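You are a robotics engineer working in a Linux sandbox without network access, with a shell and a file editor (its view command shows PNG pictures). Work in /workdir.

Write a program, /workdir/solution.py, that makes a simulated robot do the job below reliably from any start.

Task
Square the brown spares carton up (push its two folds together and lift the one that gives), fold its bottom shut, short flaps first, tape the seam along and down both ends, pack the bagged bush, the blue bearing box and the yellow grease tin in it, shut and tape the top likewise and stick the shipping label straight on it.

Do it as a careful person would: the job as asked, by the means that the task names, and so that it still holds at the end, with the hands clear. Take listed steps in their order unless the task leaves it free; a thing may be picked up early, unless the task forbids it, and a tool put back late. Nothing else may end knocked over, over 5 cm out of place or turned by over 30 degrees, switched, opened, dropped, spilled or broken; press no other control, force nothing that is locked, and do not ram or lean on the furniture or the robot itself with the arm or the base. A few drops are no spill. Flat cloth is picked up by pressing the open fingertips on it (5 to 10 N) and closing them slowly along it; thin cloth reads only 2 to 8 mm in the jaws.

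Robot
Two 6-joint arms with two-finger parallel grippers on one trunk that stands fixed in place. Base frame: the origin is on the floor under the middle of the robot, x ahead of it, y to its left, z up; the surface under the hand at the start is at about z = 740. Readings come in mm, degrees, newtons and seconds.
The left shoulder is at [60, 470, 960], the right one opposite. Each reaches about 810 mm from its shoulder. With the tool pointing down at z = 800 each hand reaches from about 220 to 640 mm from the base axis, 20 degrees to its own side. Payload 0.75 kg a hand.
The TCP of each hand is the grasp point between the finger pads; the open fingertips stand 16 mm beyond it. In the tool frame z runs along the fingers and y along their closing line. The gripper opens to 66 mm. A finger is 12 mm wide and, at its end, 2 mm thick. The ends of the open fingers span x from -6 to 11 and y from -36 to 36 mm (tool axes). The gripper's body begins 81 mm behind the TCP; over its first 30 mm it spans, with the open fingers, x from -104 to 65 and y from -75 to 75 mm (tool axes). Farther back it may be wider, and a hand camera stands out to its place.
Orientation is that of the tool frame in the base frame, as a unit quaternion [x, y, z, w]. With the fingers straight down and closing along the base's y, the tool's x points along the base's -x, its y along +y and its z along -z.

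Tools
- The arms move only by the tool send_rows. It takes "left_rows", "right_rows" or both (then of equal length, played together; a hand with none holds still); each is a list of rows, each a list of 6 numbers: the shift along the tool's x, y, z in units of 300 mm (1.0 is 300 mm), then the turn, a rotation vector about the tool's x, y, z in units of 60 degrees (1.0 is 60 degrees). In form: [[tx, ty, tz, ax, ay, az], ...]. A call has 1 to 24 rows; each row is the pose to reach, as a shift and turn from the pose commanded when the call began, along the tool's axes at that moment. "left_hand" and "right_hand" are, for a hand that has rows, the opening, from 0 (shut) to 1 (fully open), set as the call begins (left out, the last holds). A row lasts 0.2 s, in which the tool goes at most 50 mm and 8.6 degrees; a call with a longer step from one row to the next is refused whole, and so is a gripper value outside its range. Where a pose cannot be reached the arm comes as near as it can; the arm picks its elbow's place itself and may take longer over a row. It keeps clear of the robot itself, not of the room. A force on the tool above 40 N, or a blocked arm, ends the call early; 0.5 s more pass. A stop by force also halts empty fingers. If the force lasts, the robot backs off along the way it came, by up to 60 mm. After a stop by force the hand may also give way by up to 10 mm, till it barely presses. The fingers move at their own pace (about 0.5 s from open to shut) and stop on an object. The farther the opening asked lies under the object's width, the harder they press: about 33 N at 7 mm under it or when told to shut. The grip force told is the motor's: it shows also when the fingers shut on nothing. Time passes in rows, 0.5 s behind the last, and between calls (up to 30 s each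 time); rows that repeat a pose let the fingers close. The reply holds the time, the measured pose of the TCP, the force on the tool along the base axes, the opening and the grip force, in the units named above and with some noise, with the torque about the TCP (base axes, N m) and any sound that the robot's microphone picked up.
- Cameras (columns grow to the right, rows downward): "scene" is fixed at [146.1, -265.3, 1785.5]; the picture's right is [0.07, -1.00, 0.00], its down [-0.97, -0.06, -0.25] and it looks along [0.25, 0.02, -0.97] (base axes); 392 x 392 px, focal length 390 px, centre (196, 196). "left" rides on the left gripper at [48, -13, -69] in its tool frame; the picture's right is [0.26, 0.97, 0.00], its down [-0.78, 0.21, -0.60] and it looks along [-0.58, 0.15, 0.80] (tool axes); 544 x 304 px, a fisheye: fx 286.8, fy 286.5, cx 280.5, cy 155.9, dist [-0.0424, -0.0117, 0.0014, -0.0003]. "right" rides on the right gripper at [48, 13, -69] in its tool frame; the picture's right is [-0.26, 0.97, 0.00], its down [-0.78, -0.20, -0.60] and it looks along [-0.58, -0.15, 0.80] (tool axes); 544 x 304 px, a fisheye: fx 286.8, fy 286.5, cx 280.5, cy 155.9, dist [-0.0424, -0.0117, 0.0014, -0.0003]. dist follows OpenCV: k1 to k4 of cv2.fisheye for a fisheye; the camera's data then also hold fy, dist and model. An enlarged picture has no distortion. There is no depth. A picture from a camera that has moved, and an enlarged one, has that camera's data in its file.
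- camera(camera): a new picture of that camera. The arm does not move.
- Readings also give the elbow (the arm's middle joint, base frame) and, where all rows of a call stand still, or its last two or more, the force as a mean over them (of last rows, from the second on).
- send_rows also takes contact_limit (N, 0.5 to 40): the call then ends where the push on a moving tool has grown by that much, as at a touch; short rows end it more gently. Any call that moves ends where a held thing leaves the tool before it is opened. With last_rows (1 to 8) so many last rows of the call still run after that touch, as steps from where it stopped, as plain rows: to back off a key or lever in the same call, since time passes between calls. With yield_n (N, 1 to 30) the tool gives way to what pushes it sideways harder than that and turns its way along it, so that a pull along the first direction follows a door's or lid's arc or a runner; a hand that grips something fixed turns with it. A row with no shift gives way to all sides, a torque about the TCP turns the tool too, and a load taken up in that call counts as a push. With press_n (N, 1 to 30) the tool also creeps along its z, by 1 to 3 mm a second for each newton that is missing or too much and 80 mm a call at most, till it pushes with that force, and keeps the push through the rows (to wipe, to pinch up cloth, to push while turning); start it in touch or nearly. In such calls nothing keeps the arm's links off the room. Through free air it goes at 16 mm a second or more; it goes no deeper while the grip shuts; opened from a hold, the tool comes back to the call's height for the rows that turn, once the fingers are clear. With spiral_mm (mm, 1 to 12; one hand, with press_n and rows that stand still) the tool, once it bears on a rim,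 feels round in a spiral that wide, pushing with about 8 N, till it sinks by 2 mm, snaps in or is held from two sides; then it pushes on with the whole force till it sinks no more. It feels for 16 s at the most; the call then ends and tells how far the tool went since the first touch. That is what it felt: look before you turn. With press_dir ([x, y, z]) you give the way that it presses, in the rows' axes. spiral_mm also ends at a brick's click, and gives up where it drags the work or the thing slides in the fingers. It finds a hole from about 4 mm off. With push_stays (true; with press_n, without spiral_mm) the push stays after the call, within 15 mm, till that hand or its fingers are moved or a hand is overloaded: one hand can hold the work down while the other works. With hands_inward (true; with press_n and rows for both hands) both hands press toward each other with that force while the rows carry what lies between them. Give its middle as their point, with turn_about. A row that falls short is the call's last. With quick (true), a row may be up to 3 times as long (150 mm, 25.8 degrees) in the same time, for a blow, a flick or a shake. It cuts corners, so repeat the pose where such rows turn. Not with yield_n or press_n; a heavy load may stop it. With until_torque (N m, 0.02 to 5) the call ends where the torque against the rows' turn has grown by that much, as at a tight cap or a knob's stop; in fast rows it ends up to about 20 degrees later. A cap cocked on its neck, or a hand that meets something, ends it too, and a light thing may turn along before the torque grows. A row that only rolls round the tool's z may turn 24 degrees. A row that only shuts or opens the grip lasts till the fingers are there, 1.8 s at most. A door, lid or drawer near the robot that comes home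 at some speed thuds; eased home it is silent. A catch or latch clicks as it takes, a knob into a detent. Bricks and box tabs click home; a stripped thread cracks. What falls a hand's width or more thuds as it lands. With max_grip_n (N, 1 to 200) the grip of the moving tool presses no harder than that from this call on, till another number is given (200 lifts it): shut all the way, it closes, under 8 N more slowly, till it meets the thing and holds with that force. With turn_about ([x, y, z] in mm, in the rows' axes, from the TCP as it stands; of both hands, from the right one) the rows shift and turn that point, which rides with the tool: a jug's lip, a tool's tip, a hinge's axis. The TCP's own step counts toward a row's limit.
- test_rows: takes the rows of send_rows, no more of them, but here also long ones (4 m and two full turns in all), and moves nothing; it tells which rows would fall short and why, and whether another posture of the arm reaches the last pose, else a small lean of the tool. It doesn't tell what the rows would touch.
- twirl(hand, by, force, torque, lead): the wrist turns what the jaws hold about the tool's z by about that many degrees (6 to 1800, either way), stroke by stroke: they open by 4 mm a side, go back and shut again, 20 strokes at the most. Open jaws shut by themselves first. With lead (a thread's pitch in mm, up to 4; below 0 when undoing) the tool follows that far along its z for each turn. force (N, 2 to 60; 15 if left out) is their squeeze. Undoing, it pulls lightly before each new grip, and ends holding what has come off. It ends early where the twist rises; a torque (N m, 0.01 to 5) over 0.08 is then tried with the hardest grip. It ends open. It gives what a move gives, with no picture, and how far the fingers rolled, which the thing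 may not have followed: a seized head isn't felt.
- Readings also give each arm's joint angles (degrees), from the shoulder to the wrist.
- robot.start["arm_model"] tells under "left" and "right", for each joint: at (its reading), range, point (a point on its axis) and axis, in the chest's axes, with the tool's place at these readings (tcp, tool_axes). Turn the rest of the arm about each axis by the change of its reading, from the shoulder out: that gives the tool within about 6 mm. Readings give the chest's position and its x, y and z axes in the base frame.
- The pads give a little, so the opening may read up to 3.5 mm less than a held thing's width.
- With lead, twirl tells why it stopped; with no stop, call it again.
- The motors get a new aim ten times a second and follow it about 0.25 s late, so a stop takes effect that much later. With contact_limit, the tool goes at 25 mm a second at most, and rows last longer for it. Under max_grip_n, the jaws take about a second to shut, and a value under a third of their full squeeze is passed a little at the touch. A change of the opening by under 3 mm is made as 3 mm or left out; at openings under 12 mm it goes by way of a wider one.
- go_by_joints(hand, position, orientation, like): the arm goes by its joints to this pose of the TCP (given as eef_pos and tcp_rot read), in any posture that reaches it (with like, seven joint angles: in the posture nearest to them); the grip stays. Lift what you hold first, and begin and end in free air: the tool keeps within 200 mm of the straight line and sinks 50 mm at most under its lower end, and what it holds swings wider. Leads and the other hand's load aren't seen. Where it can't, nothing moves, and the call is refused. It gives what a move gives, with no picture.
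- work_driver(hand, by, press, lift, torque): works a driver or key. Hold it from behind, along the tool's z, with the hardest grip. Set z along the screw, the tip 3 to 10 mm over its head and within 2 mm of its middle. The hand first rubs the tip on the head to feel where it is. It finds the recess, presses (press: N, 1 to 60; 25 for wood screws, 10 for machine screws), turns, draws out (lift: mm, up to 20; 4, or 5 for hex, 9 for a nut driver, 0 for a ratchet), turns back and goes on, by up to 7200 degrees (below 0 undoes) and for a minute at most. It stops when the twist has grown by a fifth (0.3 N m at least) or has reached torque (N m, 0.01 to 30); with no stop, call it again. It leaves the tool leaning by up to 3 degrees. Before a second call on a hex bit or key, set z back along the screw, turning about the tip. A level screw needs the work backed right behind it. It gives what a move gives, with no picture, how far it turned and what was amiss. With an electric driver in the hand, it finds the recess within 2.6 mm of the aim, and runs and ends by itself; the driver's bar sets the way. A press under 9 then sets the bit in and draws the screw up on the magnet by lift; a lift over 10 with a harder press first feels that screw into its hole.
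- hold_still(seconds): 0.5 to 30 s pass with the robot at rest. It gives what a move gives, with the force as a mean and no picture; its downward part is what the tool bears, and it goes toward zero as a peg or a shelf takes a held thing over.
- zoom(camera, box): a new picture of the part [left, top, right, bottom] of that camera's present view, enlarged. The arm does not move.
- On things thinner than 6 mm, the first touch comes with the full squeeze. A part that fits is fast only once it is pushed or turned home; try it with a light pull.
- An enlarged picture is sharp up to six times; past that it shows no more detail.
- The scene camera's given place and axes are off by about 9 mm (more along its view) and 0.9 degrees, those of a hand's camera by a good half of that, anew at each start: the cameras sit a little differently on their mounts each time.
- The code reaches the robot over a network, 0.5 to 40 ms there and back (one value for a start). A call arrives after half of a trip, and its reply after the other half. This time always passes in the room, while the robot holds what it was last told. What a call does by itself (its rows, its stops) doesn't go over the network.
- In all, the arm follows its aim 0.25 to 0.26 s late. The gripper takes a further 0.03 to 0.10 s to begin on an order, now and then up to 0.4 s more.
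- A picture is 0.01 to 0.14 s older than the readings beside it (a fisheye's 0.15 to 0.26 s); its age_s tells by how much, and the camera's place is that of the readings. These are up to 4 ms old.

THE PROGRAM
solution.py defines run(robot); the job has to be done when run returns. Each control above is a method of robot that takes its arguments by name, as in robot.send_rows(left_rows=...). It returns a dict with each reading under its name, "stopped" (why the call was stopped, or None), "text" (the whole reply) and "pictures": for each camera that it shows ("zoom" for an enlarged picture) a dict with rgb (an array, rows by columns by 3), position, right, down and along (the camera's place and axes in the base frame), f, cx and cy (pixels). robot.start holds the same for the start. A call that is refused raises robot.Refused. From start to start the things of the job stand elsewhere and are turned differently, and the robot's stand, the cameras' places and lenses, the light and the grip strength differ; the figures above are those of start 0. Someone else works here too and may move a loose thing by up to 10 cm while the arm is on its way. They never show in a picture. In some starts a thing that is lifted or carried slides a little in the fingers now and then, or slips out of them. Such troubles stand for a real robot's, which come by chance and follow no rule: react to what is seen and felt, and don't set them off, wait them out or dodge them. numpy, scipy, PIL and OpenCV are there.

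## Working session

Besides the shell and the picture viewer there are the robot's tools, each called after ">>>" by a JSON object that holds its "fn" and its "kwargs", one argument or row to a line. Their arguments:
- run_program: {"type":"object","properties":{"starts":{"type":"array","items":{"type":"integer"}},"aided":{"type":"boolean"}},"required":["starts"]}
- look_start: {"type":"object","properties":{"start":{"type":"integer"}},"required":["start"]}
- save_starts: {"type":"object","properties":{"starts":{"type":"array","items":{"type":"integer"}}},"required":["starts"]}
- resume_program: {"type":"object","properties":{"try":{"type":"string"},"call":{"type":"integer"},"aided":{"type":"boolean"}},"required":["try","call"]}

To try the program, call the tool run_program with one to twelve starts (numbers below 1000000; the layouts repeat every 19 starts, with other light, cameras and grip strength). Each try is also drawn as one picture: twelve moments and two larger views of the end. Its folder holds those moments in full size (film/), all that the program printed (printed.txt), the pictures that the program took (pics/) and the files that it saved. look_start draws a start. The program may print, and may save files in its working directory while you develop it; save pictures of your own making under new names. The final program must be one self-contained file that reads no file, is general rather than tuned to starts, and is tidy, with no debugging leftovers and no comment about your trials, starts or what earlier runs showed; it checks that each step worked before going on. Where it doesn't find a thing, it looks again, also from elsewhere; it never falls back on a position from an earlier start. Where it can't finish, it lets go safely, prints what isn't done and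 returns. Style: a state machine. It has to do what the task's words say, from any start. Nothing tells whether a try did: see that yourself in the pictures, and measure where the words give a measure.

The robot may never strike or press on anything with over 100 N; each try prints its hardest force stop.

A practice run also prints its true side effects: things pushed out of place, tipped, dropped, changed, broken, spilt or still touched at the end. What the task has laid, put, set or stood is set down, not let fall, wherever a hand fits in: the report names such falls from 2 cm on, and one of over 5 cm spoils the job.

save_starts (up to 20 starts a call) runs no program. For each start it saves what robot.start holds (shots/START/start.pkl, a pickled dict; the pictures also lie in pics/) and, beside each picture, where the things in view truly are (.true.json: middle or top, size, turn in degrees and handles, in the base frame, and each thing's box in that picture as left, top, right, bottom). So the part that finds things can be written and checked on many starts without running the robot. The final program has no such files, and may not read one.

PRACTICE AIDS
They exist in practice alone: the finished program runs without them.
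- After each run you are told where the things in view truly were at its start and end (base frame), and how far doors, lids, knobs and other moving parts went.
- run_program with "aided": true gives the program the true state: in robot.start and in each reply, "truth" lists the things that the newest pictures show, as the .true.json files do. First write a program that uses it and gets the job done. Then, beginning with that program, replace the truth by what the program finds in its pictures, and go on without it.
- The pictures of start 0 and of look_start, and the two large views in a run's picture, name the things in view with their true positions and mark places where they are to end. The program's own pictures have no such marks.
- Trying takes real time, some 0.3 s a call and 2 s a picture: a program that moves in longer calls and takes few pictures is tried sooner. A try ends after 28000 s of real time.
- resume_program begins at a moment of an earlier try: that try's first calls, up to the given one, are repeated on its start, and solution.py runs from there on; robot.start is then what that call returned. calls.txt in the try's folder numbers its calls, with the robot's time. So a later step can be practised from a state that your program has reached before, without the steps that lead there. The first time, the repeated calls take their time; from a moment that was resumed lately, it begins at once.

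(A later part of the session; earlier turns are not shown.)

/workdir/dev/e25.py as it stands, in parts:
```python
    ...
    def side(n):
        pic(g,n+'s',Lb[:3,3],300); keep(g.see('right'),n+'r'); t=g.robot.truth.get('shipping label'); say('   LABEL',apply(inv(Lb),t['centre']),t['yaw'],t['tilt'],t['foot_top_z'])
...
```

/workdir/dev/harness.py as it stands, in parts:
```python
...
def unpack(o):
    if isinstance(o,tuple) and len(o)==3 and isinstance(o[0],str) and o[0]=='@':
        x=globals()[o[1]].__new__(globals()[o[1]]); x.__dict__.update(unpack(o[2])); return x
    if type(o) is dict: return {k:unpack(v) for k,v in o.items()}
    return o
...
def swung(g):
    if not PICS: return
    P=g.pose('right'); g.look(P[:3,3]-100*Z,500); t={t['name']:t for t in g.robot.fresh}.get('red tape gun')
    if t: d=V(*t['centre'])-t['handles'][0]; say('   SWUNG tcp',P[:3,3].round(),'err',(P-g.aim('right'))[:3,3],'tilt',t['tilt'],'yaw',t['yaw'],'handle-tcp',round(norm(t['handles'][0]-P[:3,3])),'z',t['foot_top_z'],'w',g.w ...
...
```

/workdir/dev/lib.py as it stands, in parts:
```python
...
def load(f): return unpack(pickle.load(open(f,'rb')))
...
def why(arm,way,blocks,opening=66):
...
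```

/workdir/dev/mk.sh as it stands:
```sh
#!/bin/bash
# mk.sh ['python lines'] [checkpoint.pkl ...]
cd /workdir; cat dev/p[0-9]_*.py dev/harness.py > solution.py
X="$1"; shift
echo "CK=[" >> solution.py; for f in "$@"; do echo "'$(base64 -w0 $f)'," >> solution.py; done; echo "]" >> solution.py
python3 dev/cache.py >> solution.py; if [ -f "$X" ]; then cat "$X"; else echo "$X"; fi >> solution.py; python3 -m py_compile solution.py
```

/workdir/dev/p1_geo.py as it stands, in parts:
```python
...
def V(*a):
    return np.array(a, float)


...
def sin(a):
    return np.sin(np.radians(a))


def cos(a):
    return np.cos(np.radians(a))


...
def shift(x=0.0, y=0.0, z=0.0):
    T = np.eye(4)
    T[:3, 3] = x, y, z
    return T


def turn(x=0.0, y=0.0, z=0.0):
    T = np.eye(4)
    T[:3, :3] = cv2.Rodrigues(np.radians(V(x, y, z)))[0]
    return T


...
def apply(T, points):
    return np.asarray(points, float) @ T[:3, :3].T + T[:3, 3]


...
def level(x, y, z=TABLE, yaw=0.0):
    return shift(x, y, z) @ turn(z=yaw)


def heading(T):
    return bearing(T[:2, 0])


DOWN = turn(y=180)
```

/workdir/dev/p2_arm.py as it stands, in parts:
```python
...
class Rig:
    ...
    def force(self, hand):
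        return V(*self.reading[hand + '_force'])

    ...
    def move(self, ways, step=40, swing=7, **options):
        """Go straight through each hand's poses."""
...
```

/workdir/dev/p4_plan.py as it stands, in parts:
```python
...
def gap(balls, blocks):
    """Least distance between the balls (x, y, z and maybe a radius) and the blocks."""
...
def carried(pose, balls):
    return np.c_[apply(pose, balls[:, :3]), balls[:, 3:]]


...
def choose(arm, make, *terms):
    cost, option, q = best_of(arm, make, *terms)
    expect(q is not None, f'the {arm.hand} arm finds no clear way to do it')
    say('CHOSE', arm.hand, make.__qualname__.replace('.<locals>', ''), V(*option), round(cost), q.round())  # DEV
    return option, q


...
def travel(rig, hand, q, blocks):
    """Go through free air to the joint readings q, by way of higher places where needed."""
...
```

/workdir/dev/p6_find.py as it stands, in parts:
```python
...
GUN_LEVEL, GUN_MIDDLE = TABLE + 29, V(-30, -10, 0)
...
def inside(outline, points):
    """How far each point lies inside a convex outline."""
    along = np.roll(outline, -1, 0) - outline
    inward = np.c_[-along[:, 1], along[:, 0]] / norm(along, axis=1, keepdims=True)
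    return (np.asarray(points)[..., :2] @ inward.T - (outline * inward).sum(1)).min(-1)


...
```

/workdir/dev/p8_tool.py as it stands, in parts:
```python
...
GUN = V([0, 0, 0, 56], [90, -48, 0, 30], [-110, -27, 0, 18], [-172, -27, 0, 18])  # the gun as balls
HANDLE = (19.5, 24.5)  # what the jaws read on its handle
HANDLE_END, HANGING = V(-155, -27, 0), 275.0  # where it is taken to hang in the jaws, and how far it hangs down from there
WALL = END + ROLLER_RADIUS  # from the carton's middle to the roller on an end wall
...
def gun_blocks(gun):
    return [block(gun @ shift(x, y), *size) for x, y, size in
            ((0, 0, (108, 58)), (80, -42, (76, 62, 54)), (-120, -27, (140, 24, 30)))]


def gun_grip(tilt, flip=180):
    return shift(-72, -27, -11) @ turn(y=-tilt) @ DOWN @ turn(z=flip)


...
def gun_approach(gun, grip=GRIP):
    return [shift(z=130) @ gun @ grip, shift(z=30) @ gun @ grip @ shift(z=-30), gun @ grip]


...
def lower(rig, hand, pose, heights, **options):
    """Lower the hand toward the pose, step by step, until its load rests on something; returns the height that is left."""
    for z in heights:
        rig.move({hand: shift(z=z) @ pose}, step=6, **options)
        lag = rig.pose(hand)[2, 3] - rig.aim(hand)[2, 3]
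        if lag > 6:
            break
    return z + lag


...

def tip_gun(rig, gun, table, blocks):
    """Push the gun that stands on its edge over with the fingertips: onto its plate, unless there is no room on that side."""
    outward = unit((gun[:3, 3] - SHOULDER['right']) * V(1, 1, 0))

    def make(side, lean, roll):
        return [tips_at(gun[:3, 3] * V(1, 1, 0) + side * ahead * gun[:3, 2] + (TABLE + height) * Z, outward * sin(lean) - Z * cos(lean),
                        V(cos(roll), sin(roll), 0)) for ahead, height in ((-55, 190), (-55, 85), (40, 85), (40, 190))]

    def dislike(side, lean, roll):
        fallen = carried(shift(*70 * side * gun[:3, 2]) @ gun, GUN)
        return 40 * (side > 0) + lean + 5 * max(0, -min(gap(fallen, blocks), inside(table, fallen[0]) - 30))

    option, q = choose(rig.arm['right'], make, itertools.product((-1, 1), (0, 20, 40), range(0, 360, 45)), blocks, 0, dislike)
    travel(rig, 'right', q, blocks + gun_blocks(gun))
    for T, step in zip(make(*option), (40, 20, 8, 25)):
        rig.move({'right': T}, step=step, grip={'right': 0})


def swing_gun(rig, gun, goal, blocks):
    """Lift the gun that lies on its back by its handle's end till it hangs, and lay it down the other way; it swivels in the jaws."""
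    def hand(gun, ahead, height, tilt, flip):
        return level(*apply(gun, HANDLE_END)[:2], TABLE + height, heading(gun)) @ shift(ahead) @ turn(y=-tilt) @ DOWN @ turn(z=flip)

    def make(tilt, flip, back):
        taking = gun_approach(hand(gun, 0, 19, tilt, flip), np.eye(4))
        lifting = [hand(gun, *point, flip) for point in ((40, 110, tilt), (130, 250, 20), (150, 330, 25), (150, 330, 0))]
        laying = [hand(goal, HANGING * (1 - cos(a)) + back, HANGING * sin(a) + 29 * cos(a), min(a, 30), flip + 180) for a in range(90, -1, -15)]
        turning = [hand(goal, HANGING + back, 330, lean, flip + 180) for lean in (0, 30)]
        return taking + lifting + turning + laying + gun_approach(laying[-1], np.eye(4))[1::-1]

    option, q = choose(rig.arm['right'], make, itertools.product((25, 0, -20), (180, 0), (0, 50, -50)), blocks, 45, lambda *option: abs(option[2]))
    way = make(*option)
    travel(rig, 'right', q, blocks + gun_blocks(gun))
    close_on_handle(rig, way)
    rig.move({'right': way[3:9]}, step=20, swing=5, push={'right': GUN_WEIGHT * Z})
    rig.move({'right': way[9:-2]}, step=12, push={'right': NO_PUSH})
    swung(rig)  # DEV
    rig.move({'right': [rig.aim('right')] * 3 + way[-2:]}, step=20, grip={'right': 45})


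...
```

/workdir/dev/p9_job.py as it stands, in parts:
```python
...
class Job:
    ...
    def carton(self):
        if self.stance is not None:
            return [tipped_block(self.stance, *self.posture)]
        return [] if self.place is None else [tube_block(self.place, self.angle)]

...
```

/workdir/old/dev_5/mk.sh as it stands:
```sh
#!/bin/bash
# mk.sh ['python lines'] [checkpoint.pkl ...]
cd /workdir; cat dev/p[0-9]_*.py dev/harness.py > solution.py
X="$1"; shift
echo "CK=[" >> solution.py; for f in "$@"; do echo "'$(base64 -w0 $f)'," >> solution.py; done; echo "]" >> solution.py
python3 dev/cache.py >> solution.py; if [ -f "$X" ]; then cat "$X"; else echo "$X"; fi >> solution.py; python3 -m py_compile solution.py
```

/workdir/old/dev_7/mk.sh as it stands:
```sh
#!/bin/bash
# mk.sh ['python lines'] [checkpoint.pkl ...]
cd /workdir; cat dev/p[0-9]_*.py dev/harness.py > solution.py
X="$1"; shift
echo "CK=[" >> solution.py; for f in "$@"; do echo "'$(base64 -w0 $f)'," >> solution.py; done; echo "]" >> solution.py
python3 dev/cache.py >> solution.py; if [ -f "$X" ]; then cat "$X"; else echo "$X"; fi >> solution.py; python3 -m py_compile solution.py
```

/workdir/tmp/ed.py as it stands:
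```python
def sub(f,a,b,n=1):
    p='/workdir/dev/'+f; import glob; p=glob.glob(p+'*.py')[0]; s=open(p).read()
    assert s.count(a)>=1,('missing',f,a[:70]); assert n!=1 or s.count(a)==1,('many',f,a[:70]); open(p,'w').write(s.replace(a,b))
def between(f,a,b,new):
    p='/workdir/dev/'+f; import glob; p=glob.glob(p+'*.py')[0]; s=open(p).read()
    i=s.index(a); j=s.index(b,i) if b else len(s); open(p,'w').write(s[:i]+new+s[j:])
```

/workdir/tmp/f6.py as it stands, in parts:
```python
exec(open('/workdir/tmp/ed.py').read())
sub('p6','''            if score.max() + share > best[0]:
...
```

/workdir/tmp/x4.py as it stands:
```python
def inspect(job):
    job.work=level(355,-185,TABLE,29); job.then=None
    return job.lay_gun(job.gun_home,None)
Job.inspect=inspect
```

View /workdir/runs/086_start1/film.png

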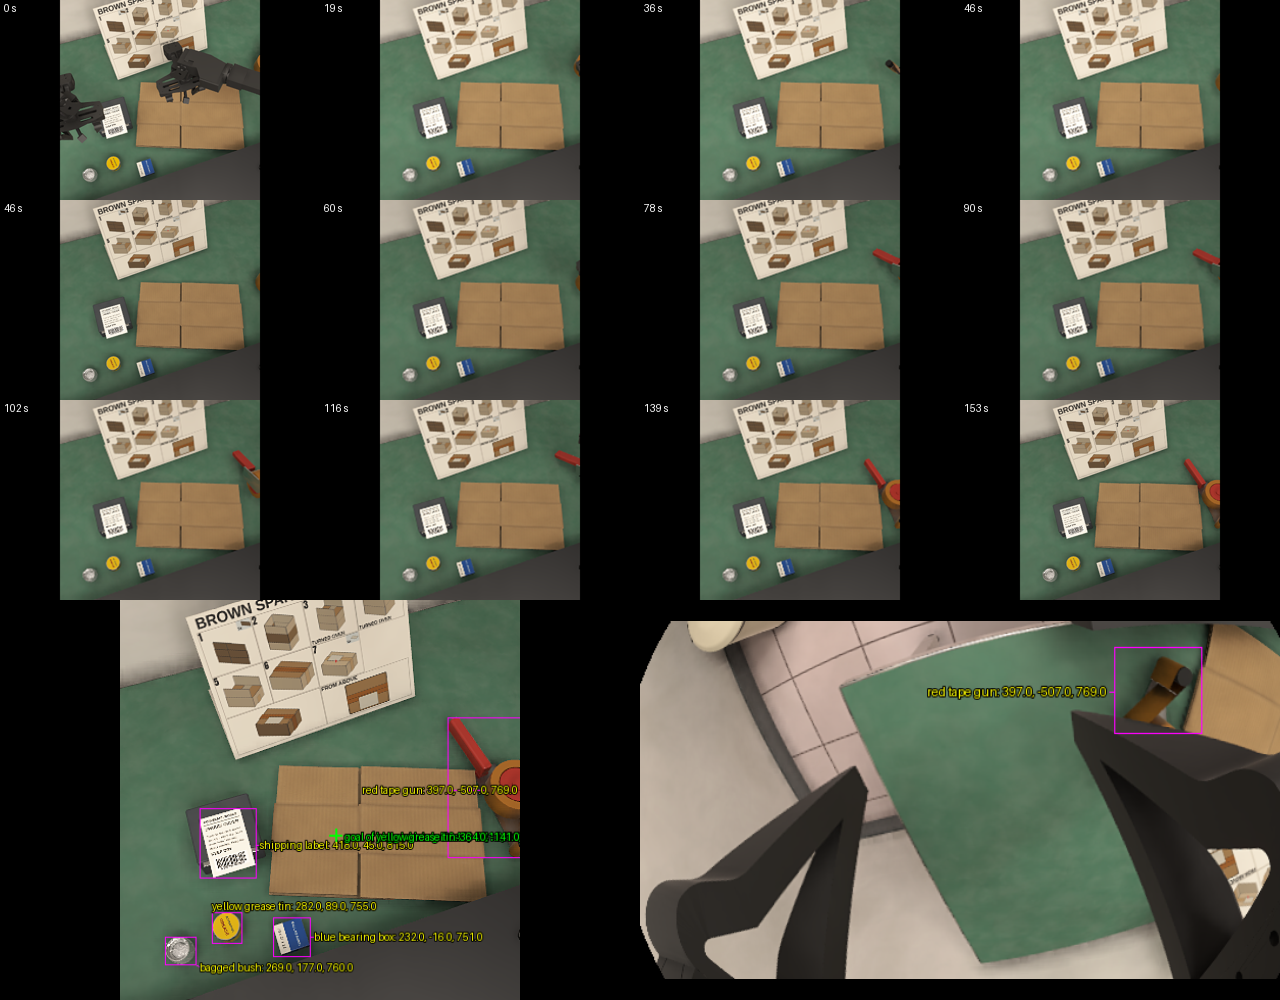

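```bash
cd /workdir && cat dev/lib.py | head -60; grep -n "GUN_RESTS\|GUN_MIDDLE =\|GUN_LEVEL =\|GUN_LEVEL,\|def lies_flat" -A1 dev/p6_find.py | head -30; ls runs/086_start1/ck*
```

```text
import glob,pickle,json,time,os,sys
for f in sorted(glob.glob('/workdir/dev/p[0-9]_*.py')): exec(compile(open(f).read(),f,'exec'))
np.set_printoptions(precision=1, suppress=True, linewidth=200)
say=print
h_=open('/workdir/dev/harness.py').read(); exec(h_[h_.index('def pack'):h_.index('def save')])
def load(f): return unpack(pickle.load(open(f,'rb')))
def truth(s):
    T={}
    for c in ('left','right','scene'): T.update({t['name']:t for t in json.load(open(f'/workdir/shots/{s}/pics/000_{c}.true.json'))['things']})
    return T
def trueplace(T):
    for n,off in (('left wall',V(0,35)),('back wall',V(0,-170))):
        t=T.get('brown spares carton '+n)
        if t:
            yaw=bearing(-V(*t['axis'])); return V(*(V(*t['centre'][:2])-turn(z=yaw)[:2,:2]@off),yaw)
def ortho(v,z,x0,x1,y0,y1,k=3,T=np.eye(4)):
    xs=np.arange(x0,x1,1/k); ys=np.arange(y1,y0,-1/k)
    P=np.stack([*np.meshgrid(xs,ys),np.full((len(ys),len(xs)),z)],-1)
    u=v.project(apply(T,P)).astype(np.float32)-0.5
    im=cv2.remap(v.rgb[:,:,::-1],u[...,0],u[...,1],cv2.INTER_CUBIC).copy()
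    for x in range(int(np.ceil(x0/20))*20,x1,20):
        cv2.line(im,(int((x-x0)*k),0),(int((x-x0)*k),8),(255,255,255)); cv2.putText(im,str(x),(int((x-x0)*k)-10,20),0,0.33,(255,255,255))
        for y in range(int(np.ceil(y0/20))*20,y1,20):
            cv2.circle(im,(int((x-x0)*k),int((y1-y)*k)),1,(255,255,255),-1)
    for y in range(int(np.ceil(y0/20))*20,y1,20): cv2.putText(im,str(y),(0,int((y1-y)*k)+4),0,0.33,(255,255,255))
    return im
def why(arm,way,blocks,opening=66):
    way=dense(way); out=[]
    for first in inverse(arm.hand,way[0]):
        path=[first]
        for i,T in enumerate(way):
            q=arm.solve(T,path[-1],-90)
            if q is None: out.append('reach@%d/%d'%(i,len(way))); break
            path.append(q)
        else:
            path=np.array(path[1:]); G=np.array([[gap(hull(arm,q,opening)[len(arm.load):-4],[TABLE_TOP])]+[gap(hull(arm,q,opening),[b]) for b in [TRUNK]+blocks] for q in path]); i,j=np.unravel_index(G.argmin(),G.shape)
            m=np.minimum(path-LIMITS[:,0],LIMITS[:,1]-path); a,b=np.unravel_index(m.argmin(),m.shape)
            out.append('room %.0f(b%d@%d/%d) jolt %.0f@%d marg %.0f(q%d@%d) q5 %.0f q3 %.0f'%(G.min(),j,i,len(way),np.abs(np.diff(path,axis=0)).max(initial=0),np.abs(np.diff(path,axis=0)).max(1,initial=0).argmax() if len(path)>1 else 0,m.min(),b+1,a,np.abs(path[:,4]).min(),path[:,2].min()))
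    return ' | '.join(out) or 'reach@0'
14:GUN_LEVEL, GUN_MIDDLE = TABLE + 29, V(-30, -10, 0)
15-GUN_HUB, GUN_ROLL = drum_faces(35.8, 23.4, 24.2), drum_faces(53.1, -24, 24.6)
--
20:GUN_RESTS = [shift(z=z) @ turn(y=-pitch) @ turn(x=roll) for z, pitch, roll in ((29, 0, 0), (29.4, 3.8, 180), (53, 21.2, -90), (59.4, 6.7, 90))]
21-ROOM = shift(450, -250, 0), 760, 1400  # where the table may be: middle, length, width
--
124:def lies_flat(gun):
125-    return gun[2, 2] > 0.9
--
137:    for rest in GUN_RESTS:
138-        handle = apply(rest, GUN_HANDLE)
runs/086_start1/ck_031_inspect.pkl
runs/086_start1/ck_031_place_gun.pkl
runs/086_start1/ck_053_place_gun.pkl
runs/086_start1/ck_064_place_gun.pkl
runs/086_start1/ck_075_place_gun.pkl
runs/086_start1/ck_086_place_gun.pkl
runs/086_start1/ck_094_place_gun.pkl
runs/086_start1/ck_099_place_gun.pkl
runs/086_start1/ck_104_place_gun.pkl
```

```bash
cd /workdir && cat > tmp/t.py <<'E'
exec(open('/workdir/dev/lib.py').read())
job=unpack(pickle.load(open('runs/086_start1/ck_094_place_gun.pkl','rb'))[1])
gun=level(363,-520,GUN_LEVEL,-172); goal=job.gun_home
blocks=job.blocks('gun')+job.carton()
def places(late):
    spot, facing_as = (goal, gun) if late else (gun, goal)
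    return [shift(z=35) @ T for T in (gun, level(*apply(spot, GUN_MIDDLE), heading(facing_as)) @ shift(*-GUN_MIDDLE), goal)]
def make(tilt, flip, late):
    grip = gun_grip(tilt, flip)
    return gun_approach(gun, grip) + [T @ grip for T in places(late)] + gun_approach(goal, grip)[::-1]
for o in itertools.product((20, 0), (180, 0), (0, 1)): print(o,why(job.rig.arm['right'],make(*o),blocks,45))
E
python3 tmp/t.py
```

```text
(20, 180, 0) room -8(b5@5/37) jolt 144@22 marg 6(q6@22) q5 7 q3 94 | room -8(b5@5/37) jolt 144@22 marg -4(q4@0) q5 6 q3 94
(20, 180, 1) room -8(b5@5/37) jolt 333@25 marg 8(q6@25) q5 17 q3 77 | room -8(b5@5/37) jolt 165@25 marg -4(q4@0) q5 16 q3 77
(20, 0, 0) room -10(b5@5/37) jolt 48@22 marg 2(q6@5) q5 8 q3 94 | room -10(b5@5/37) jolt 144@22 marg -4(q4@0) q5 6 q3 94
(20, 0, 1) room -10(b5@5/37) jolt 27@25 marg 2(q6@5) q5 17 q3 77 | room -10(b5@5/37) jolt 165@25 marg -4(q4@0) q5 16 q3 77
(0, 180, 0) room -9(b5@5/38) jolt 349@23 marg -3(q6@23) q5 36 q3 105 | room -9(b5@5/38) jolt 11@24 marg -3(q4@0) q5 34 q3 105
(0, 180, 1) room -9(b5@5/38) jolt 349@26 marg 0(q6@26) q5 37 q3 96 | room -9(b5@5/38) jolt 11@29 marg -3(q4@0) q5 36 q3 96
(0, 0, 0) room -9(b5@5/38) jolt 11@24 marg 5(q6@0) q5 36 q3 105 | room -9(b5@5/38) jolt 349@23 marg -3(q4@0) q5 34 q3 105
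(0, 0, 1) room -9(b5@5/38) jolt 11@29 marg 5(q6@0) q5 37 q3 96 | room -9(b5@5/38) jolt 349@26 marg -3(q4@0) q5 36 q3 96
```

```bash
cd /workdir && cat > tmp/e.py <<'E'
exec(open('/workdir/tmp/ed.py').read())
between('p8',"def tip_gun(","def swing_gun(",'''def tip_gun(rig, gun, table, blocks):
    """Take the gun that stands on its edge by the handle and tip it over: onto its plate, unless there is no room on that side."""
    x, y, z = apply(gun, HANDLE_END)

    def make(side, tilt, flip):
        hand = turn(z=heading(gun) % 360 - 180) @ turn(z=180) @ turn(y=-tilt) @ DOWN @ turn(z=flip)
        tipped = shift(x, y, z + 28) @ turn(*45 * np.cross(Z, side * gun[:3, 2])) @ hand
        return gun_approach(shift(x, y, z + 6), hand) + gun_approach(tipped, np.eye(4))[::-1]

    def dislike(side, *_):
        fallen = carried(shift(*70 * side * gun[:3, 2]) @ gun, GUN)
        return 40 * (side > 0) + 5 * max(0, -min(gap(fallen, blocks), inside(table, fallen[0]) - 30))

    option, q = choose(rig.arm['right'], make, itertools.product((-1, 1), (25, 0, -20), (180, 0)), blocks, 55, dislike)
    way = make(*option)
    travel(rig, 'right', q, blocks + gun_blocks(gun))
    rig.move({'right': way[1:3]}, step=15, grip={'right': 60})
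    rig.grip({'right': 0}, 5)
    rig.move({'right': way[3]}, swing=4)
    swung(rig)  # DEV
    rig.move({'right': way[3:4] * 3 + way[4:]}, step=15, grip={'right': 55})


''')
sub('p8',"turn(z=heading(gun) % 360 - 180) @ turn(z=180) @ turn(y=-tilt)","turn(z=heading(gun)) @ turn(y=-tilt)")
sub('p8',"HANDLE_END, HANGING = V(-155, -27, 0), 275.0","HANDLE_END, HANGING = V(-140, -27, 0), 262.0")
E
cat tmp/ed.py; python3 tmp/e.py && grep -n "def swing_gun" dev/p8_tool.py && dev/mk.sh tmp/x4.py runs/081_start*/ck_*_inspect.pkl
```

```text
def sub(f,a,b,n=1):
    p='/workdir/dev/'+f; import glob; p=glob.glob(p+'*.py')[0]; s=open(p).read()
    assert s.count(a)>=1,('missing',f,a[:70]); assert n!=1 or s.count(a)==1,('many',f,a[:70]); open(p,'w').write(s.replace(a,b))
def between(f,a,b,new):
    p='/workdir/dev/'+f; import glob; p=glob.glob(p+'*.py')[0]; s=open(p).read()
    i=s.index(a); j=s.index(b,i) if b else len(s); open(p,'w').write(s[:i]+new+s[j:])
172:def swing_gun(rig, gun, goal, blocks):
```

>>> {"fn": "resume_program", "kwargs": {
  "try": "081_start3",
  "call": 23,
  "aided": true
}}

```text
start 3: the program ran to its end; ended at 73 s after 31 calls; force stops 0; side effects: none; picture: runs/089_start3/film.png
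truly, at the start (base frame, mm): brown spares carton middle [420.0, -95.0, 742.0], turned -90.0 degrees; bagged bush middle [327.0, 292.0, 760.0], turned -130.0 degrees; brown spares carton inside top [375.0, -95.0, 828.0], turned -90.0 degrees; blue bearing box middle [441.0, 125.0, 751.0], turned -31.0 degrees; yellow grease tin middle [447.0, 219.0, 755.0], turned 13.0 degrees; shipping label middle [550.0, 130.0, 815.0], turned -90.0 degrees; brown spares carton front bottom flap middle [326.0, -95.0, 742.0], turned to 0.0 degrees (shut 90.0, open 0.0); brown spares carton left bottom flap middle [330.0, -60.0, 749.0], turned to 0.0 degrees (shut 90.0, open 0.0); brown spares carton back bottom flap middle [326.0, -265.0, 752.0], turned to 0.0 degrees (shut 90.0, open 0.0); brown spares carton left wall middle [420.0, -60.0, 749.0], turned to 2.0 degrees (shut 90.0, open 0.0); brown spares carton back wall middle [420.0, -265.0, 752.0], turned to 178.0 degrees (shut 90.0, open 0.0); brown spares carton left top flap middle [510.0, -60.0, 749.0], turned to 0.0 degrees (shut 90.0, open 0.0); brown spares carton front top flap middle [514.0, -95.0, 742.0], turned to 0.0 degrees (shut 90.0, open 0.0); brown spares carton back top flap middle [514.0, -265.0, 752.0], turned to 0.0 degrees (shut 90.0, open 0.0); label feeder middle [576.0, 130.0, 777.0], turned -90.0 degrees
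truly, at the end (base frame, mm): brown spares carton middle [420.0, -95.0, 742.0], turned -90.0 degrees; bagged bush middle [327.0, 292.0, 760.0], turned -130.0 degrees; brown spares carton inside top [375.0, -95.0, 828.0], turned -90.0 degrees; blue bearing box middle [441.0, 125.0, 751.0], turned -31.0 degrees; yellow grease tin middle [447.0, 219.0, 755.0], turned 13.0 degrees; shipping label middle [550.0, 130.0, 815.0], turned -90.0 degrees; red tape gun middle [455.0, -533.0, 769.0], turned 17.0 degrees; brown spares carton right bottom flap middle [330.0, -300.0, 745.0], turned to -0.0 degrees (shut 90.0, open 0.0); brown spares carton right wall middle [420.0, -300.0, 745.0], turned to 2.0 degrees (shut 90.0, open 0.0); green tote tag middle [320.0, 705.0, 783.0], turned -90.0 degrees; brown spares carton back bottom flap middle [326.0, -265.0, 752.0], turned to 0.0 degrees (shut 90.0, open 0.0); brown spares carton back wall middle [420.0, -265.0, 752.0], turned to 178.0 degrees (shut 90.0, open 0.0); brown spares carton back top flap middle [514.0, -265.0, 752.0], turned to 0.0 degrees (shut 90.0, open 0.0); cross divider middle [485.0, 668.0, 768.0], turned 0.0 degrees; cross divider middle [485.0, 716.0, 768.0], turned 0.0 degrees; divider stand middle [433.0, 740.0, 753.0], turned -90.0 degrees
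truly, parts that move: brown spares carton front bottom flap turns from 90 (shut) to 0 (open) degrees: 0 at the start, 0 to 0 on the way, 0 at the end; brown spares carton left bottom flap turns from 90 (shut) to 0 (open) degrees: 0 at the start, 0 to 0 on the way, 0 at the end; brown spares carton back bottom flap turns from 90 (shut) to 0 (open) degrees: 0 at the start, 0 to 0 on the way, 0 at the end; brown spares carton left wall turns from 90 (shut) to 0 (open) degrees: 2 at the start, 2 to 2 on the way, 2 at the end; brown spares carton back wall turns from 90 (shut) to 0 (open) degrees: 178 at the start, 178 to 178 on the way, 178 at the end; brown spares carton left top flap turns from 90 (shut) to 0 (open) degrees: 0 at the start, 0 to 0 on the way, 0 at the end; brown spares carton front top flap turns from 90 (shut) to 0 (open) degrees: 0 at the start, 0 to 0 on the way, 0 at the end; brown spares carton back top flap turns from 90 (shut) to 0 (open) degrees: 0 at the start, 0 to 0 on the way, 0 at the end
Not done: square the carton; shut and tape its bottom; pack the bagged bush; pack the blue bearing box; pack the yellow grease tin; shut and tape its top; stick the label on
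```

>>> {"fn": "resume_program", "kwargs": {
  "try": "081_start1",
  "call": 31,
  "aided": true
}}

```text
start 1: the program ran to its end; ended at 120 s after 44 calls; force stops 0; side effects: none; picture: runs/090_start1/film.png
truly, at the start (base frame, mm): bagged bush middle [269.0, 177.0, 760.0], turned 1.0 degrees; brown spares carton inside top [365.0, -146.0, 828.0], turned -111.0 degrees; blue bearing box middle [232.0, -16.0, 751.0], turned -180.0 degrees; yellow grease tin middle [282.0, 89.0, 755.0], turned -171.0 degrees; shipping label middle [418.0, 45.0, 815.0], turned -91.0 degrees; brown spares carton left wall middle [419.0, -129.0, 749.0], turned to 2.0 degrees (shut 90.0, open 0.0); brown spares carton front bottom flap middle [319.0, -129.0, 742.0], turned to 0.0 degrees (shut 90.0, open 0.0); brown spares carton left bottom flap middle [335.0, -97.0, 749.0], turned to 0.0 degrees (shut 90.0, open 0.0); brown spares carton back wall middle [347.0, -321.0, 752.0], turned to 178.0 degrees (shut 90.0, open 0.0); brown spares carton left top flap middle [503.0, -161.0, 749.0], turned to 0.0 degrees (shut 90.0, open 0.0); brown spares carton front top flap middle [495.0, -195.0, 742.0], turned to 0.0 degrees (shut 90.0, open 0.0); brown spares carton back bottom flap middle [259.0, -288.0, 752.0], turned to 0.0 degrees (shut 90.0, open 0.0); label feeder middle [444.0, 45.0, 777.0], turned -91.0 degrees; brown spares carton back top flap middle [435.0, -354.0, 752.0], turned to 0.0 degrees (shut 90.0, open 0.0); carton leaflet middle [727.0, -214.0, 873.0], turned -86.0 degrees
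truly, at the end (base frame, mm): bagged bush middle [269.0, 177.0, 760.0], turned 1.0 degrees; brown spares carton inside top [365.0, -146.0, 828.0], turned -111.0 degrees; blue bearing box middle [232.0, -16.0, 751.0], turned -180.0 degrees; yellow grease tin middle [282.0, 89.0, 755.0], turned -171.0 degrees; shipping label middle [418.0, 45.0, 815.0], turned -91.0 degrees; red tape gun middle [436.0, -665.0, 769.0], turned 19.0 degrees; green tote tag middle [270.0, 605.0, 783.0], turned -90.0 degrees; brown spares carton right top flap middle [419.0, -385.0, 745.0], turned to -0.0 degrees (shut 90.0, open 0.0); brown spares carton back top flap middle [435.0, -354.0, 752.0], turned to 0.0 degrees (shut 90.0, open 0.0); brown spares carton right wall middle [334.0, -354.0, 745.0], turned to 2.0 degrees (shut 90.0, open 0.0); brown spares carton back wall middle [347.0, -321.0, 752.0], turned to 178.0 degrees (shut 90.0, open 0.0); cross divider middle [435.0, 568.0, 768.0], turned 0.0 degrees; cross divider middle [435.0, 616.0, 768.0], turned 0.0 degrees; brown spares carton right bottom flap middle [250.0, -322.0, 745.0], turned to -0.0 degrees (shut 90.0, open 0.0); divider stand middle [383.0, 640.0, 753.0], turned -90.0 degrees; brown spares carton back bottom flap middle [259.0, -288.0, 752.0], turned to 0.0 degrees (shut 90.0, open 0.0)
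truly, parts that move: brown spares carton left wall turns from 90 (shut) to 0 (open) degrees: 2 at the start, 2 to 2 on the way, 2 at the end; brown spares carton front bottom flap turns from 90 (shut) to 0 (open) degrees: 0 at the start, 0 to 0 on the way, 0 at the end; brown spares carton left bottom flap turns from 90 (shut) to 0 (open) degrees: 0 at the start, 0 to 0 on the way, 0 at the end; brown spares carton back wall turns from 90 (shut) to 0 (open) degrees: 178 at the start, 178 to 178 on the way, 178 at the end; brown spares carton left top flap turns from 90 (shut) to 0 (open) degrees: 0 at the start, 0 to 0 on the way, 0 at the end; brown spares carton front top flap turns from 90 (shut) to 0 (open) degrees: 0 at the start, 0 to 0 on the way, 0 at the end; brown spares carton back bottom flap turns from 90 (shut) to 0 (open) degrees: 0 at the start, 0 to 0 on the way, 0 at the end; brown spares carton back top flap turns from 90 (shut) to 0 (open) degrees: 0 at the start, 0 to 0 on the way, 0 at the end
Not done: square the carton; shut and tape its bottom; pack the bagged bush; pack the blue bearing box; pack the yellow grease tin; shut and tape its top; stick the label on
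```

```bash
cd /workdir && for r in 089_start3 090_start1; do echo "--- $r"; grep -vE "rest |look_from|NUDGE" runs/$r/log.txt | cut -c1-220 | head -30; done
```

```text
--- 089_start3
resumed inspect 23 1.4
== inspect #23 t 0
== place_gun #23 t 0
   GUN fallen [ 325. -629.] 80 [ 0.4 -0.9  0. ] true tilt 90 handle err [-7.5  8.  11.7]
CHOSE right tip_gun.make [ -1.   0. 180.] 32 [-52.  12. 106.   3.  63.  45.]
   SWUNG tcp [ 299. -766.  794.] err [-0.6  1.1 -2. ] tilt 45 yaw 65.0 handle-tcp 14 z [698.0, 888.0] w 33.8 F [-2.   2.3 -2. ]
== place_gun #36 t 46
   GUN [ 355. -641.] 49 err [ 0.3  0.9 -0.1]
CHOSE right shift_gun.make [  0. 180.   0.] 28 [-43.  10. 112.   3.  59.  85.]
#43 at r p [ 329 -712  759] e [0.9 0.7 0.9] F [-2  0  7] w 44.9 q [-43  27 117   2  37  85]
#49 down r p [ 425 -536  806] e [7.9 0.6 6.3] F [-1  1 -1] w 21.8 q [-12  20 116   2  44 156]
== place_gun #51 t 69
   GUN [ 488. -511.] 17 err [-0.2  1.1 -0.1]
END t 73 calls 54 ['square the carton', 'shut and tape its bottom', 'pack the bagged bush', 'pack the blue bearing box', 'pack the yellow grease tin', 'shut and tape its top', 'stick the label on'] {}
--- 090_start1
resumed inspect 31 1.2
== inspect #31 t 0
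== place_gun #31 t 0
   GUN fallen [ 401. -602.] 147 [ 0.1  0.  -1. ] true tilt 176 handle err [ 2.9  0.1 -0.3]
CHOSE right swing_gun.make [  0. 180. -50.] 130 [-29.  33.  74.   2.  73.   6.]
#50 at r p [ 501 -700  757] e [-2.6  1.3 -1.5] F [0 0 1] w 45.1 q [-29  45  80   2  56   6]
   SWUNG tcp [ 291. -682.  776.] err [ 5.2 -2.8  7.4] tilt 6 yaw 8.0 handle-tcp 13 z [728.0, 818.0] w 21.7 F [-4.1  4.6 25.5]
== place_gun #57 t 96
   GUN [ 414. -637.] 8 err [ 0.4  0.8 -0.1]
CHOSE right shift_gun.make [ 10. 180.   0.] 20 [-41.   4. 120.  12.  50. 126.]
#64 at r p [ 343 -673  759] e [-2.9  0.8  0.8] F [-5  2 11] w 45.1 q [-41  23 126  19  26 117]
#70 down r p [ 407 -667  806] e [ 4.9 -3.7  6.2] F [ 0 -1  0] w 22.0 q [-34  21 116  14  36 130]
== place_gun #72 t 117
   GUN [ 469. -642.] 19 err [ 0.3  0.7 -0.1]
END t 120 calls 75 ['square the carton', 'shut and tape its bottom', 'pack the bagged bush', 'pack the blue bearing box', 'pack the yellow grease tin', 'shut and tape its top', 'stick the label on'] {}
```

```bash
cd /workdir && grep -h " down r" runs/075_start*/log.txt | awk '{print}' | cut -c1-90 | grep "w 2[0-3]" ; echo; grep -h " down " runs/075_start*/log.txt | grep -v "w 2[0-3]" | cut -c1-90
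```

```text
#261 down r p [ 402 -666  761] e [ 0.2 -1.7  2.8] F [-2  2  0] w 21.8 q [-44  28 129  95  
#583 down r p [ 402 -667  761] e [ 0.2 -0.9  3. ] F [-3  1  1] w 21.8 q [-44  28 129  94  
#89 down r p [ 355 -661  762] e [ 1.6 -1.8  3.8] F [ 0 -1  5] w 21.9 q [-33  25 121   0  3
#282 down r p [ 357 -657  760] e [1.  1.8 2.2] F [-2  2  4] w 21.9 q [-48  25 137  93  29 
#530 down r p [ 361 -662  760] e [0.1 0.3 2. ] F [-3  2  5] w 21.9 q [-49  26 135  90  29 
#557 down r p [ 312 -642  761] e [0.1 0.6 3.4] F [-3  2 13] w 21.9 q [-34  20 131   0  28 
#236 down r p [ 424 -535  763] e [3.2 0.9 5.3] F [-3  1 -1] w 21.8 q [-21  23 139 133  23 
#464 down r p [ 430 -535  811] e [ 7.9 -2.2 10.8] F [0 1 0] w 21.8 q [-20  13 139 117  17 
#577 down r p [ 543 -537  763] e [2.  2.2 5.3] F [-2  1  0] w 21.8 q [-16  34 113  88  17 
#606 down r p [ 424 -539  760] e [ 3.  -3.2  1.6] F [-1 -1  1] w 21.8 q [-15  24 124  13  
#275 down r p [ 463 -687  760] e [-1.7  2.2  1.6] F [-2  1 -2] w 21.8 q [-40  33 115  77  
#406 down r p [ 466 -687  761] e [1.6 2.3 3.1] F [-3  2 -1] w 21.9 q [-40  33 114  78  26 
#241 down r p [ 449 -589  762] e [ 0.8 -1.3  3.9] F [-2  1  1] w 21.8 q [-21  26 133 143  
#89 down r p [ 355 -719  763] e [ 1.4 -0.1  5. ] F [-4  3 10] w 21.8 q [-38  28 113  -5  3
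#275 down r p [ 357 -721  762] e [ 2.1 -1.9  4.1] F [-3  2  8] w 21.8 q [-54  29 126  72  
#224 down r p [ 366 -587  761] e [ 1.2 -0.1  2.6] F [-1  1  0] w 22.0 q [-36  22 145 117  
#486 down r p [ 370 -585  760] e [1.6 0.4 2.3] F [-1  0 -1] w 22.0 q [-35  22 144 117  27 
#596 down r p [ 376 -583  761] e [ 0.6 -0.1  2.6] F [-3  1  2] w 22.0 q [-33  23 144 118  
#256 down r p [ 355 -740  762] e [ 1.  -0.7  4.1] F [-1  2  5] w 21.8 q [-41  30 109  -4  
#343 down r p [ 357 -739  760] e [-1.  -0.7  2.5] F [-2  2  7] w 21.8 q [-57  30 122  68  
#609 down r p [ 365 -746  760] e [0.2 0.1 2.5] F [-2  3  4] w 21.8 q [-56  32 118  64  37 
#718 down r p [ 376 -746  760] e [-0.4 -0.1  2.5] F [-2  3  2] w 21.8 q [-55  32 117  64  
#90 down r p [ 354 -619  761] e [ 0.  -0.1  3.1] F [-2  1  7] w 21.8 q [-28  22 126   1  3
#284 down r p [ 360 -620  760] e [ 0.6 -1.4  2.3] F [-1  1  1] w 21.8 q [-43  23 142 108  

#158 down r p [ 305 -114  922] e [-4.7  2.2 -2.9] F [-2  1  5] w 66.0 q [54 19 91  2 71 28
#167 down r p [ 400 -285  922] e [ 1.5 -5.8 -2.9] F [-1 -2  5] w 66.0 q [ 28  11 103   2  
#340 down l p [302 158 771] e [-0.2  0.3  4.3] F [-2  4 16] w 41.1 q [ 53  29 110  -2  40 
#381 down l p [303 156 769] e [ 0.5 -1.4  2.6] F [ 0  2 10] w 41.1 q [ 53  29 110  -2  40 
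#405 down r p [ 313 -194  779] e [-0.7 -2.3  3.9] F [-2 -4 14] w 41.1 q [  34   33  106   
#425 down l p [303 161 764] e [-0.2  1.3  3.8] F [-3  4 14] w 51.3 q [ 53  30 110  -3  40 
#448 down r p [ 379 -196  770] e [-0.5 -1.2  2.3] F [-4 -2  8] w 51.3 q [ 52  31 112 -45  
#470 down r p [ 342 -253  772] e [-2.1 -1.2  0.6] F [0 0 4] w 46.6 q [ 45  37 100 -14  69 
#489 down r p [ 311 -119  841] e [-4.1 -0.1 -1.8] F [0 2 5] w 65.6 q [54 25 98  2 58 28]
#498 down r p [ 395 -301  840] e [ 0.2 -6.3 -2.9] F [ 2 -1  5] w 66.0 q [ 26  17 112   2  
#107 down l p [238 119 765] e [0.6 0.1 5.1] F [-3  5 17] w 51.3 q [ 64  29 110  -2  41 -99
#182 down r p [291 -99 923] e [-4.6  0.9 -2. ] F [0 2 5] w 65.5 q [58 20 90  0 70 33]
#191 down r p [ 385 -267  923] e [ 0.1 -4.8 -2.4] F [ 2 -1  6] w 65.5 q [ 32  10 104  -1  
#331 down r p [ 299 -181  777] e [-1.2 -3.   2.3] F [-2 -6 15] w 41.0 q [  38   33  107   
#353 down r p [ 366 -184  774] e [ 0.7 -2.4  5.9] F [-5 -4 15] w 51.3 q [ 56  31 112 -46  
#372 down l p [320  77 767] e [-2.  -0.9  4.2] F [-1  3 10] w 46.5 q [57 40 89 -1 52 13]
#393 down r p [ 329 -240  775] e [-0.6 -0.9  3.7] F [-2  0 10] w 46.2 q [ 48  36 100 -14  
#412 down r p [ 300 -105  841] e [-3.2  1.9 -1.4] F [0 2 6] w 65.7 q [57 26 96  0 57 33]
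#421 down r p [ 381 -283  840] e [ 0.3 -4.3 -2.7] F [ 2 -1  5] w 65.7 q [ 31  16 113   0  
#135 down r p [ 330 -104  923] e [-3.9 -0.5 -1.4] F [0 2 5] w 65.9 q [52 22 86  3 73 16]
#144 down r p [ 438 -261  923] e [ 0.8 -3.9 -1.7] F [ 1 -1  5] w 65.9 q [28 18 92  2 71 -8
#282 down l p [322  80 768] e [0.3 1.7 1.5] F [0 2 5] w 41.0 q [55 39 90  4 51  8]
#306 down r p [ 339 -177  781] e [-1.7 -1.1  6.3] F [-3 -3 10] w 41.0 q [  33   37   97   
#343 down r p [ 406 -175  769] e [-0.3 -1.   0.9] F [-1  0  2] w 51.2 q [ 50  34 107 -43  
#361 down l p [320  79 766] e [-2.3  1.1  2.8] F [-2  3  9] w 46.7 q [55 39 90  4 50  9]
#383 down r p [ 374 -235  773] e [-1.4  0.1  1.5] F [-2  0  7] w 46.4 q [ 44  40  92 -15  
#402 down r p [ 333 -103  841] e [-3.8  2.1 -1.7] F [1 2 5] w 65.9 q [52 29 91  3 60 20]
#411 down r p [ 428 -273  841] e [ 0.5 -4.  -1.8] F [ 1 -2  5] w 65.9 q [ 26  23 102   3  
#179 down r p [346 -92 924] e [-4.3  2.5 -0.5] F [0 1 6] w 65.8 q [52 26 80  2 74 26]
#189 down r p [ 453 -255  922] e [ 1.  -4.8 -2.5] F [2 0 5] w 65.6 q [28 21 87  2 71  2]
#140 down r p [ 311 -102  923] e [-5.2  2.6 -1.6] F [-1  2  5] w 65.6 q [56 21 88 -2 70 22
#149 down r p [ 426 -261  924] e [ 1.2 -2.9 -0.5] F [ 1 -2  6] w 65.6 q [31 16 94 -3 68 -4
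#287 down l p [401  79 771] e [-0.3  0.5  4.2] F [-2  3  7] w 41.3 q [49 40 90 -1 34  8]
#311 down r p [ 324 -180  781] e [ 0.4 -2.9  5.9] F [-2 -4 17] w 41.3 q [  36   35  101   
#334 down r p [ 390 -178  771] e [ 0.8 -1.4  3.3] F [-4 -2  9] w 51.5 q [ 54  33 109 -49  
#352 down l p [321  78 767] e [-1.2  0.1  4.2] F [-1  2  9] w 46.4 q [56 40 89  1 50 13]
#374 down r p [ 356 -237  773] e [-0.7 -1.6  1.6] F [-1  1  6] w 48.0 q [ 47  39  95 -19  
#393 down r p [ 318 -106  841] e [-3.8  0.3 -1.2] F [1 3 5] w 65.6 q [56 28 94 -3 57 25]
#402 down r p [ 411 -276  841] e [ 0.6 -4.7 -2. ] F [1 0 4] w 65.6 q [ 30  21 106  -3  52 
#162 down r p [ 284 -127  923] e [-3.8 -0.4 -2.2] F [0 2 5] w 65.8 q [59 16 96 -5 68 37]
#171 down r p [ 367 -300  922] e [-0.3 -3.3 -3. ] F [1 0 5] w 65.8 q [ 32   6 111  -5  64 
#127 down r p [ 301 -102  923] e [-2.9  0.4 -1.7] F [0 1 5] w 65.8 q [57 20 88 -1 71 25]
#136 down r p [ 410 -259  923] e [-0.1 -2.6 -2.3] F [2 0 5] w 65.8 q [31 15 97 -1 68 -2]
#274 down r p [ 310 -174  781] e [-2.6 -0.3  6.3] F [-2 -4 15] w 41.1 q [  37   34  102   
#294 down l p [342  79 764] e [-0.   0.7  3.5] F [-1  2  6] w 51.3 q [54 42 86  0 50  9]
#317 down r p [ 376 -178  770] e [-0.5 -2.5  2.2] F [-4 -3 10] w 51.5 q [ 55  32 109 -47  
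#336 down l p [321  79 766] e [-1.2  1.1  3.1] F [-1  2  7] w 46.9 q [57 40 89  0 49 11]
#357 down r p [ 341 -236  777] e [-1.2 -1.5  6.3] F [-4 -2 17] w 48.0 q [ 48  37  97 -16  
#376 down r p [ 305 -102  841] e [-3.9  0.4 -2.1] F [0 3 3] w 65.8 q [56 28 94 -1 57 29]
#385 down r p [ 394 -274  840] e [ 0.4 -2.8 -2.6] F [ 1 -1  5] w 65.8 q [ 30  19 109  -1  
#92 down l p [281  97 773] e [ 0.3 -0.4  5.8] F [-3  5 16] w 41.1 q [ 56  27 113  16  27 -
#168 down r p [ 302 -101  923] e [-3.7  1.8 -1.9] F [0 1 5] w 65.8 q [58 20 90 -3 72 19]
#177 down r p [ 418 -254  922] e [ 0.6 -3.1 -2.8] F [1 0 4] w 65.7 q [32 16 96 -4 70 -8]
#408 down l p [283  98 770] e [ 1.3 -0.2  3.4] F [-1  2 10] w 41.0 q [ 58  33 100   4  48 
#431 down r p [ 313 -174  783] e [ 0.1 -1.6  8.6] F [-4 -7 23] w 41.1 q [  38   34  102   
#452 down l p [282  99 766] e [-1.   0.   5.7] F [-3  4 15] w 51.2 q [ 58  34 100   4  47 
#475 down r p [ 378 -173  773] e [-0.7 -0.5  5. ] F [-7 -4 13] w 51.4 q [ 56  32 110 -49  
#498 down r p [ 345 -231  778] e [-0.8  0.4  6.4] F [-2 -1 16] w 48.1 q [ 49  38  96 -19  
#517 down r p [307 -99 842] e [-4.4  1.2 -1. ] F [0 1 5] w 65.8 q [58 27 95 -3 59 25]
#526 down r p [ 402 -282  841] e [ 0.3 -5.7 -1.9] F [ 2 -1  6] w 65.7 q [ 30  19 109  -4  
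#110 down l p [402  98 770] e [-0.2  0.5  3.6] F [-1  1  5] w 41.2 q [47 44 79  2 56  2]
#186 down r p [ 302 -101  922] e [-2.6 -0.6 -2.6] F [1 0 5] w 65.8 q [56 20 89  1 72 23]
#195 down r p [ 409 -259  923] e [ 0.5 -3.6 -2.4] F [ 1 -1  6] w 65.8 q [30 14 98  1 69 -4
#334 down r p [ 313 -173  783] e [-0.3 -0.6  8.4] F [-4 -6 20] w 41.4 q [  36   34  103   
#354 down l p [321  77 765] e [-0.3 -0.   4.8] F [-2  3 13] w 51.5 q [ 56  39  90   2  50 
#377 down r p [ 377 -175  770] e [-1.8 -1.1  1.5] F [-4 -2 10] w 51.5 q [ 54  32 110 -44  
#397 down l p [320  78 766] e [-2.2  0.5  2.5] F [-2  4  9] w 46.8 q [56 39 90  2 50 11]
#418 down r p [ 343 -233  772] e [-2.  -0.9  0.6] F [-2  0  8] w 46.8 q [ 47  38  97 -14  
#437 down r p [ 310 -101  841] e [-3.3  1.5 -2. ] F [0 2 4] w 65.5 q [55 27 95  1 59 27]
#446 down r p [ 398 -277  839] e [-0.1 -4.1 -3.5] F [ 2 -1  5] w 65.8 q [ 29  19 110   1  
```

```bash
cd /workdir && cat > tmp/e.py <<'E'
exec(open('/workdir/tmp/ed.py').read())
sub('p8',"        if lag > 6:\n","        if lag > 6 and rig.force(hand)[2] > 6:\n")
sub('p8',"HANGING * sin(a) + 29 * cos(a)","HANGING * sin(a) + 42 * cos(a)")
E
python3 tmp/e.py && dev/mk.sh '' && cat dev/dry.py | head -120
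```

```text
# dry.py start[,start..] [v] : solution.py against a kinematic mock and a make-believe world
import sys,pickle,os,numpy as np,json
os.environ['OMP_NUM_THREADS']='1'
def go(S,verbose):
    os.makedirs(f'/workdir/tmp/dry{S}',exist_ok=True); os.chdir(f'/workdir/tmp/dry{S}')
    ns={'__name__':'x'}; exec(compile(open('/workdir/solution.py').read(),'solution.py','exec'),ns); globals().update({k:v for k,v in ns.items() if k!='__name__'})
    st=pickle.load(open(f'/workdir/shots/{S}/start.pkl','rb')); T=pickle.load(open('/workdir/dev/layouts.pkl','rb'))[S]
    c=T['brown spares carton']; W=dict(place=V(*c['centre'][:2],c['yaw']+90))
    def rel(n,d,yaw): return T.get(n) or dict(centre=[W['place'][0]+d[0],W['place'][1]+d[1]],yaw=yaw)
    g=rel('red tape gun',(29,-421),10); W['gun']=level(*g['centre'][:2],GUN_LEVEL,g['yaw'])@shift(38,10)
    l=T['shipping label']; Lb=level(*l['centre'],l['yaw']+90)
    lf=rel('carton leaflet',(389,-105),-90); LF=level(*lf['centre'][:2],TABLE,lf['yaw']+90)
    for n in ITEMS: W[n]=level(*T[n]['centre'][:2],TABLE,wrap(T[n]['yaw'],90)*(n==BOX))
    class Mock:
        class Refused(Exception): pass
        def __init__(s): s.start=st; s.t=0; s.q={h:np.delete(V(*st[h+'_joint angles']),2) for h in HANDS}; s.n=0; s.w={h:66 for h in HANDS}
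        def rep(s,**k):
            r={'t':s.t,'stopped':None,'text':'','pictures':dict(st['pictures'],zoom=st['pictures']['scene'])}; s.n+=1
            for h in HANDS:
                r[h+'_joint angles']=np.insert(s.q[h]+sag(s.q[h]),2,0).tolist(); r[h+'_force']=[0,0,0]; r[h+'_torque']=[0,0,0]; r[h+'_grip_width']=s.w[h]; r[h+'_eef_pos']=forward(h,s.q[h])[:3,3]
            return r
        def send_rows(s,**k):
            for h in HANDS:
                if h+'_hand' in k: s.w[h]=66*k[h+'_hand']
                if h+'_rows' in k:
                    T0=forward(h,s.q[h]); n=len(k[h+'_rows'])
                    for r in k[h+'_rows']:
                        qs=inverse(h,T0@small(V(*r)*np.repeat([300,60],3)))
                        q=min(qs,key=lambda q:np.abs(q-s.q[h]).sum())
                        if np.abs(q-s.q[h]).max()>25: ns['say']('BIG STEP',s.n,h,s.q[h].round(),q.round())
                        s.q[h]=q
            s.t+=0.2*n+0.5; return s.rep()
        def go_by_joints(s,hand,like,**k): s.q[hand]=np.delete(V(*like),2); s.t+=2.5; return s.rep()
        def __getattr__(s,k): return lambda **kw:s.rep()
    J=ns['Job']; ex=ns['expect']
    def expect(c,t):
        if any(w in t for w in('reach','clear way','no room','suits','no way')): ex(c,t)
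    def drag(rig,place,goal,blocks,f=ns['drag_flat']): goal=f(rig,place,goal,blocks); W['place']=goal+V(2,-2,0.5); return goal
    def carry(s,hand,name,target,f=J.carry): f(s,hand,name,target); W[name]=target
    def release_gun(rig,gun,grip=GRIP,f=ns['release_gun']): f(rig,gun,grip); W['gun']=gun
    def pop(rig,flat,f=ns['pop_open']):
        with suppress(Trouble): f(rig,flat)
        return flat@shift(y=8)
    def crease(rig,stance,*a,f=ns['crease_short_flap']): f(rig,stance,*a); W['drift']=level(4,-2,0,2.5)
    def stance(v,guess,top,folds,tipped): return guess@W.pop('drift',np.eye(4)),tipped
    def table(views):
        return V([W['edge'],-900],[W['edge']+650,-900],[W['edge']+650,max(280,*[W[n][1,3]+50 for n in ITEMS])],[W['edge'],max(280,*[W[n][1,3]+50 for n in ITEMS])])
    W['edge']=W['place'][0]-190
    ns.update(expect=expect,drag_flat=drag,release_gun=release_gun,pop_open=pop,crease_short_flap=crease,PICS=False,CACHE=False,CK=[],calibrate=lambda *a:None,find_table=table,flat_carton=lambda v:W['place'],
        find_leaflet=lambda v,l:[apply(LF,V(-96,y,0))[:2] for y in range(-180,181,60)],find_gun=lambda v,t:W['gun'],find_item=lambda v,n,*a,**k:W[n],gun_in_hand=lambda v,t,g:g,
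        find_label=lambda v,f,*a:Lb if abs(f[2,3]-815)<1 else f,find_tube=lambda v,p,a:V(*p,85),find_stance=stance,find_packed=lambda v,n,s:W[n] if in_carton(W[n]) else None,spot_red=lambda v,t:apply(W['gun'],GUN_MIDDLE),taped=lambda *a:1,save=lambda *a:None)
    J.carry=carry; ns['Stroke'].felt=lambda s,side:5.2
    exec(open('/workdir/dev/drypatch.py').read(),ns,dict(W=W))
    m=Mock(); ns['run'](m); ns['LOG'].close(); L=open('log.txt').read().splitlines()
    keys=('CHOSE drag','ASTRAY','LABEL plan','WHY','TROUBLE','END','PLAN','ASIDE','BIG','STANCE plan','Trace','  File','NUDGE')
    return '\n'.join(['---- %d'%S]+[l[:200] for l in L if (verbose and not l.startswith('#')) or l.startswith(keys) or 'Error' in l])
if __name__=='__main__':
    from multiprocessing import Pool
    import io,contextlib
    Ss=list(range(19)) if sys.argv[1]=='all' else [int(s) for s in sys.argv[1].split(',')]
    sys.stdout.flush(); out=sys.stdout; sys.stdout=open(os.devnull,'w')
    with Pool(2,maxtasksperchild=1) as p:
        for r in p.starmap(go,[(S,len(sys.argv)>2) for S in Ss],1): print(r,file=out,flush=True)
```

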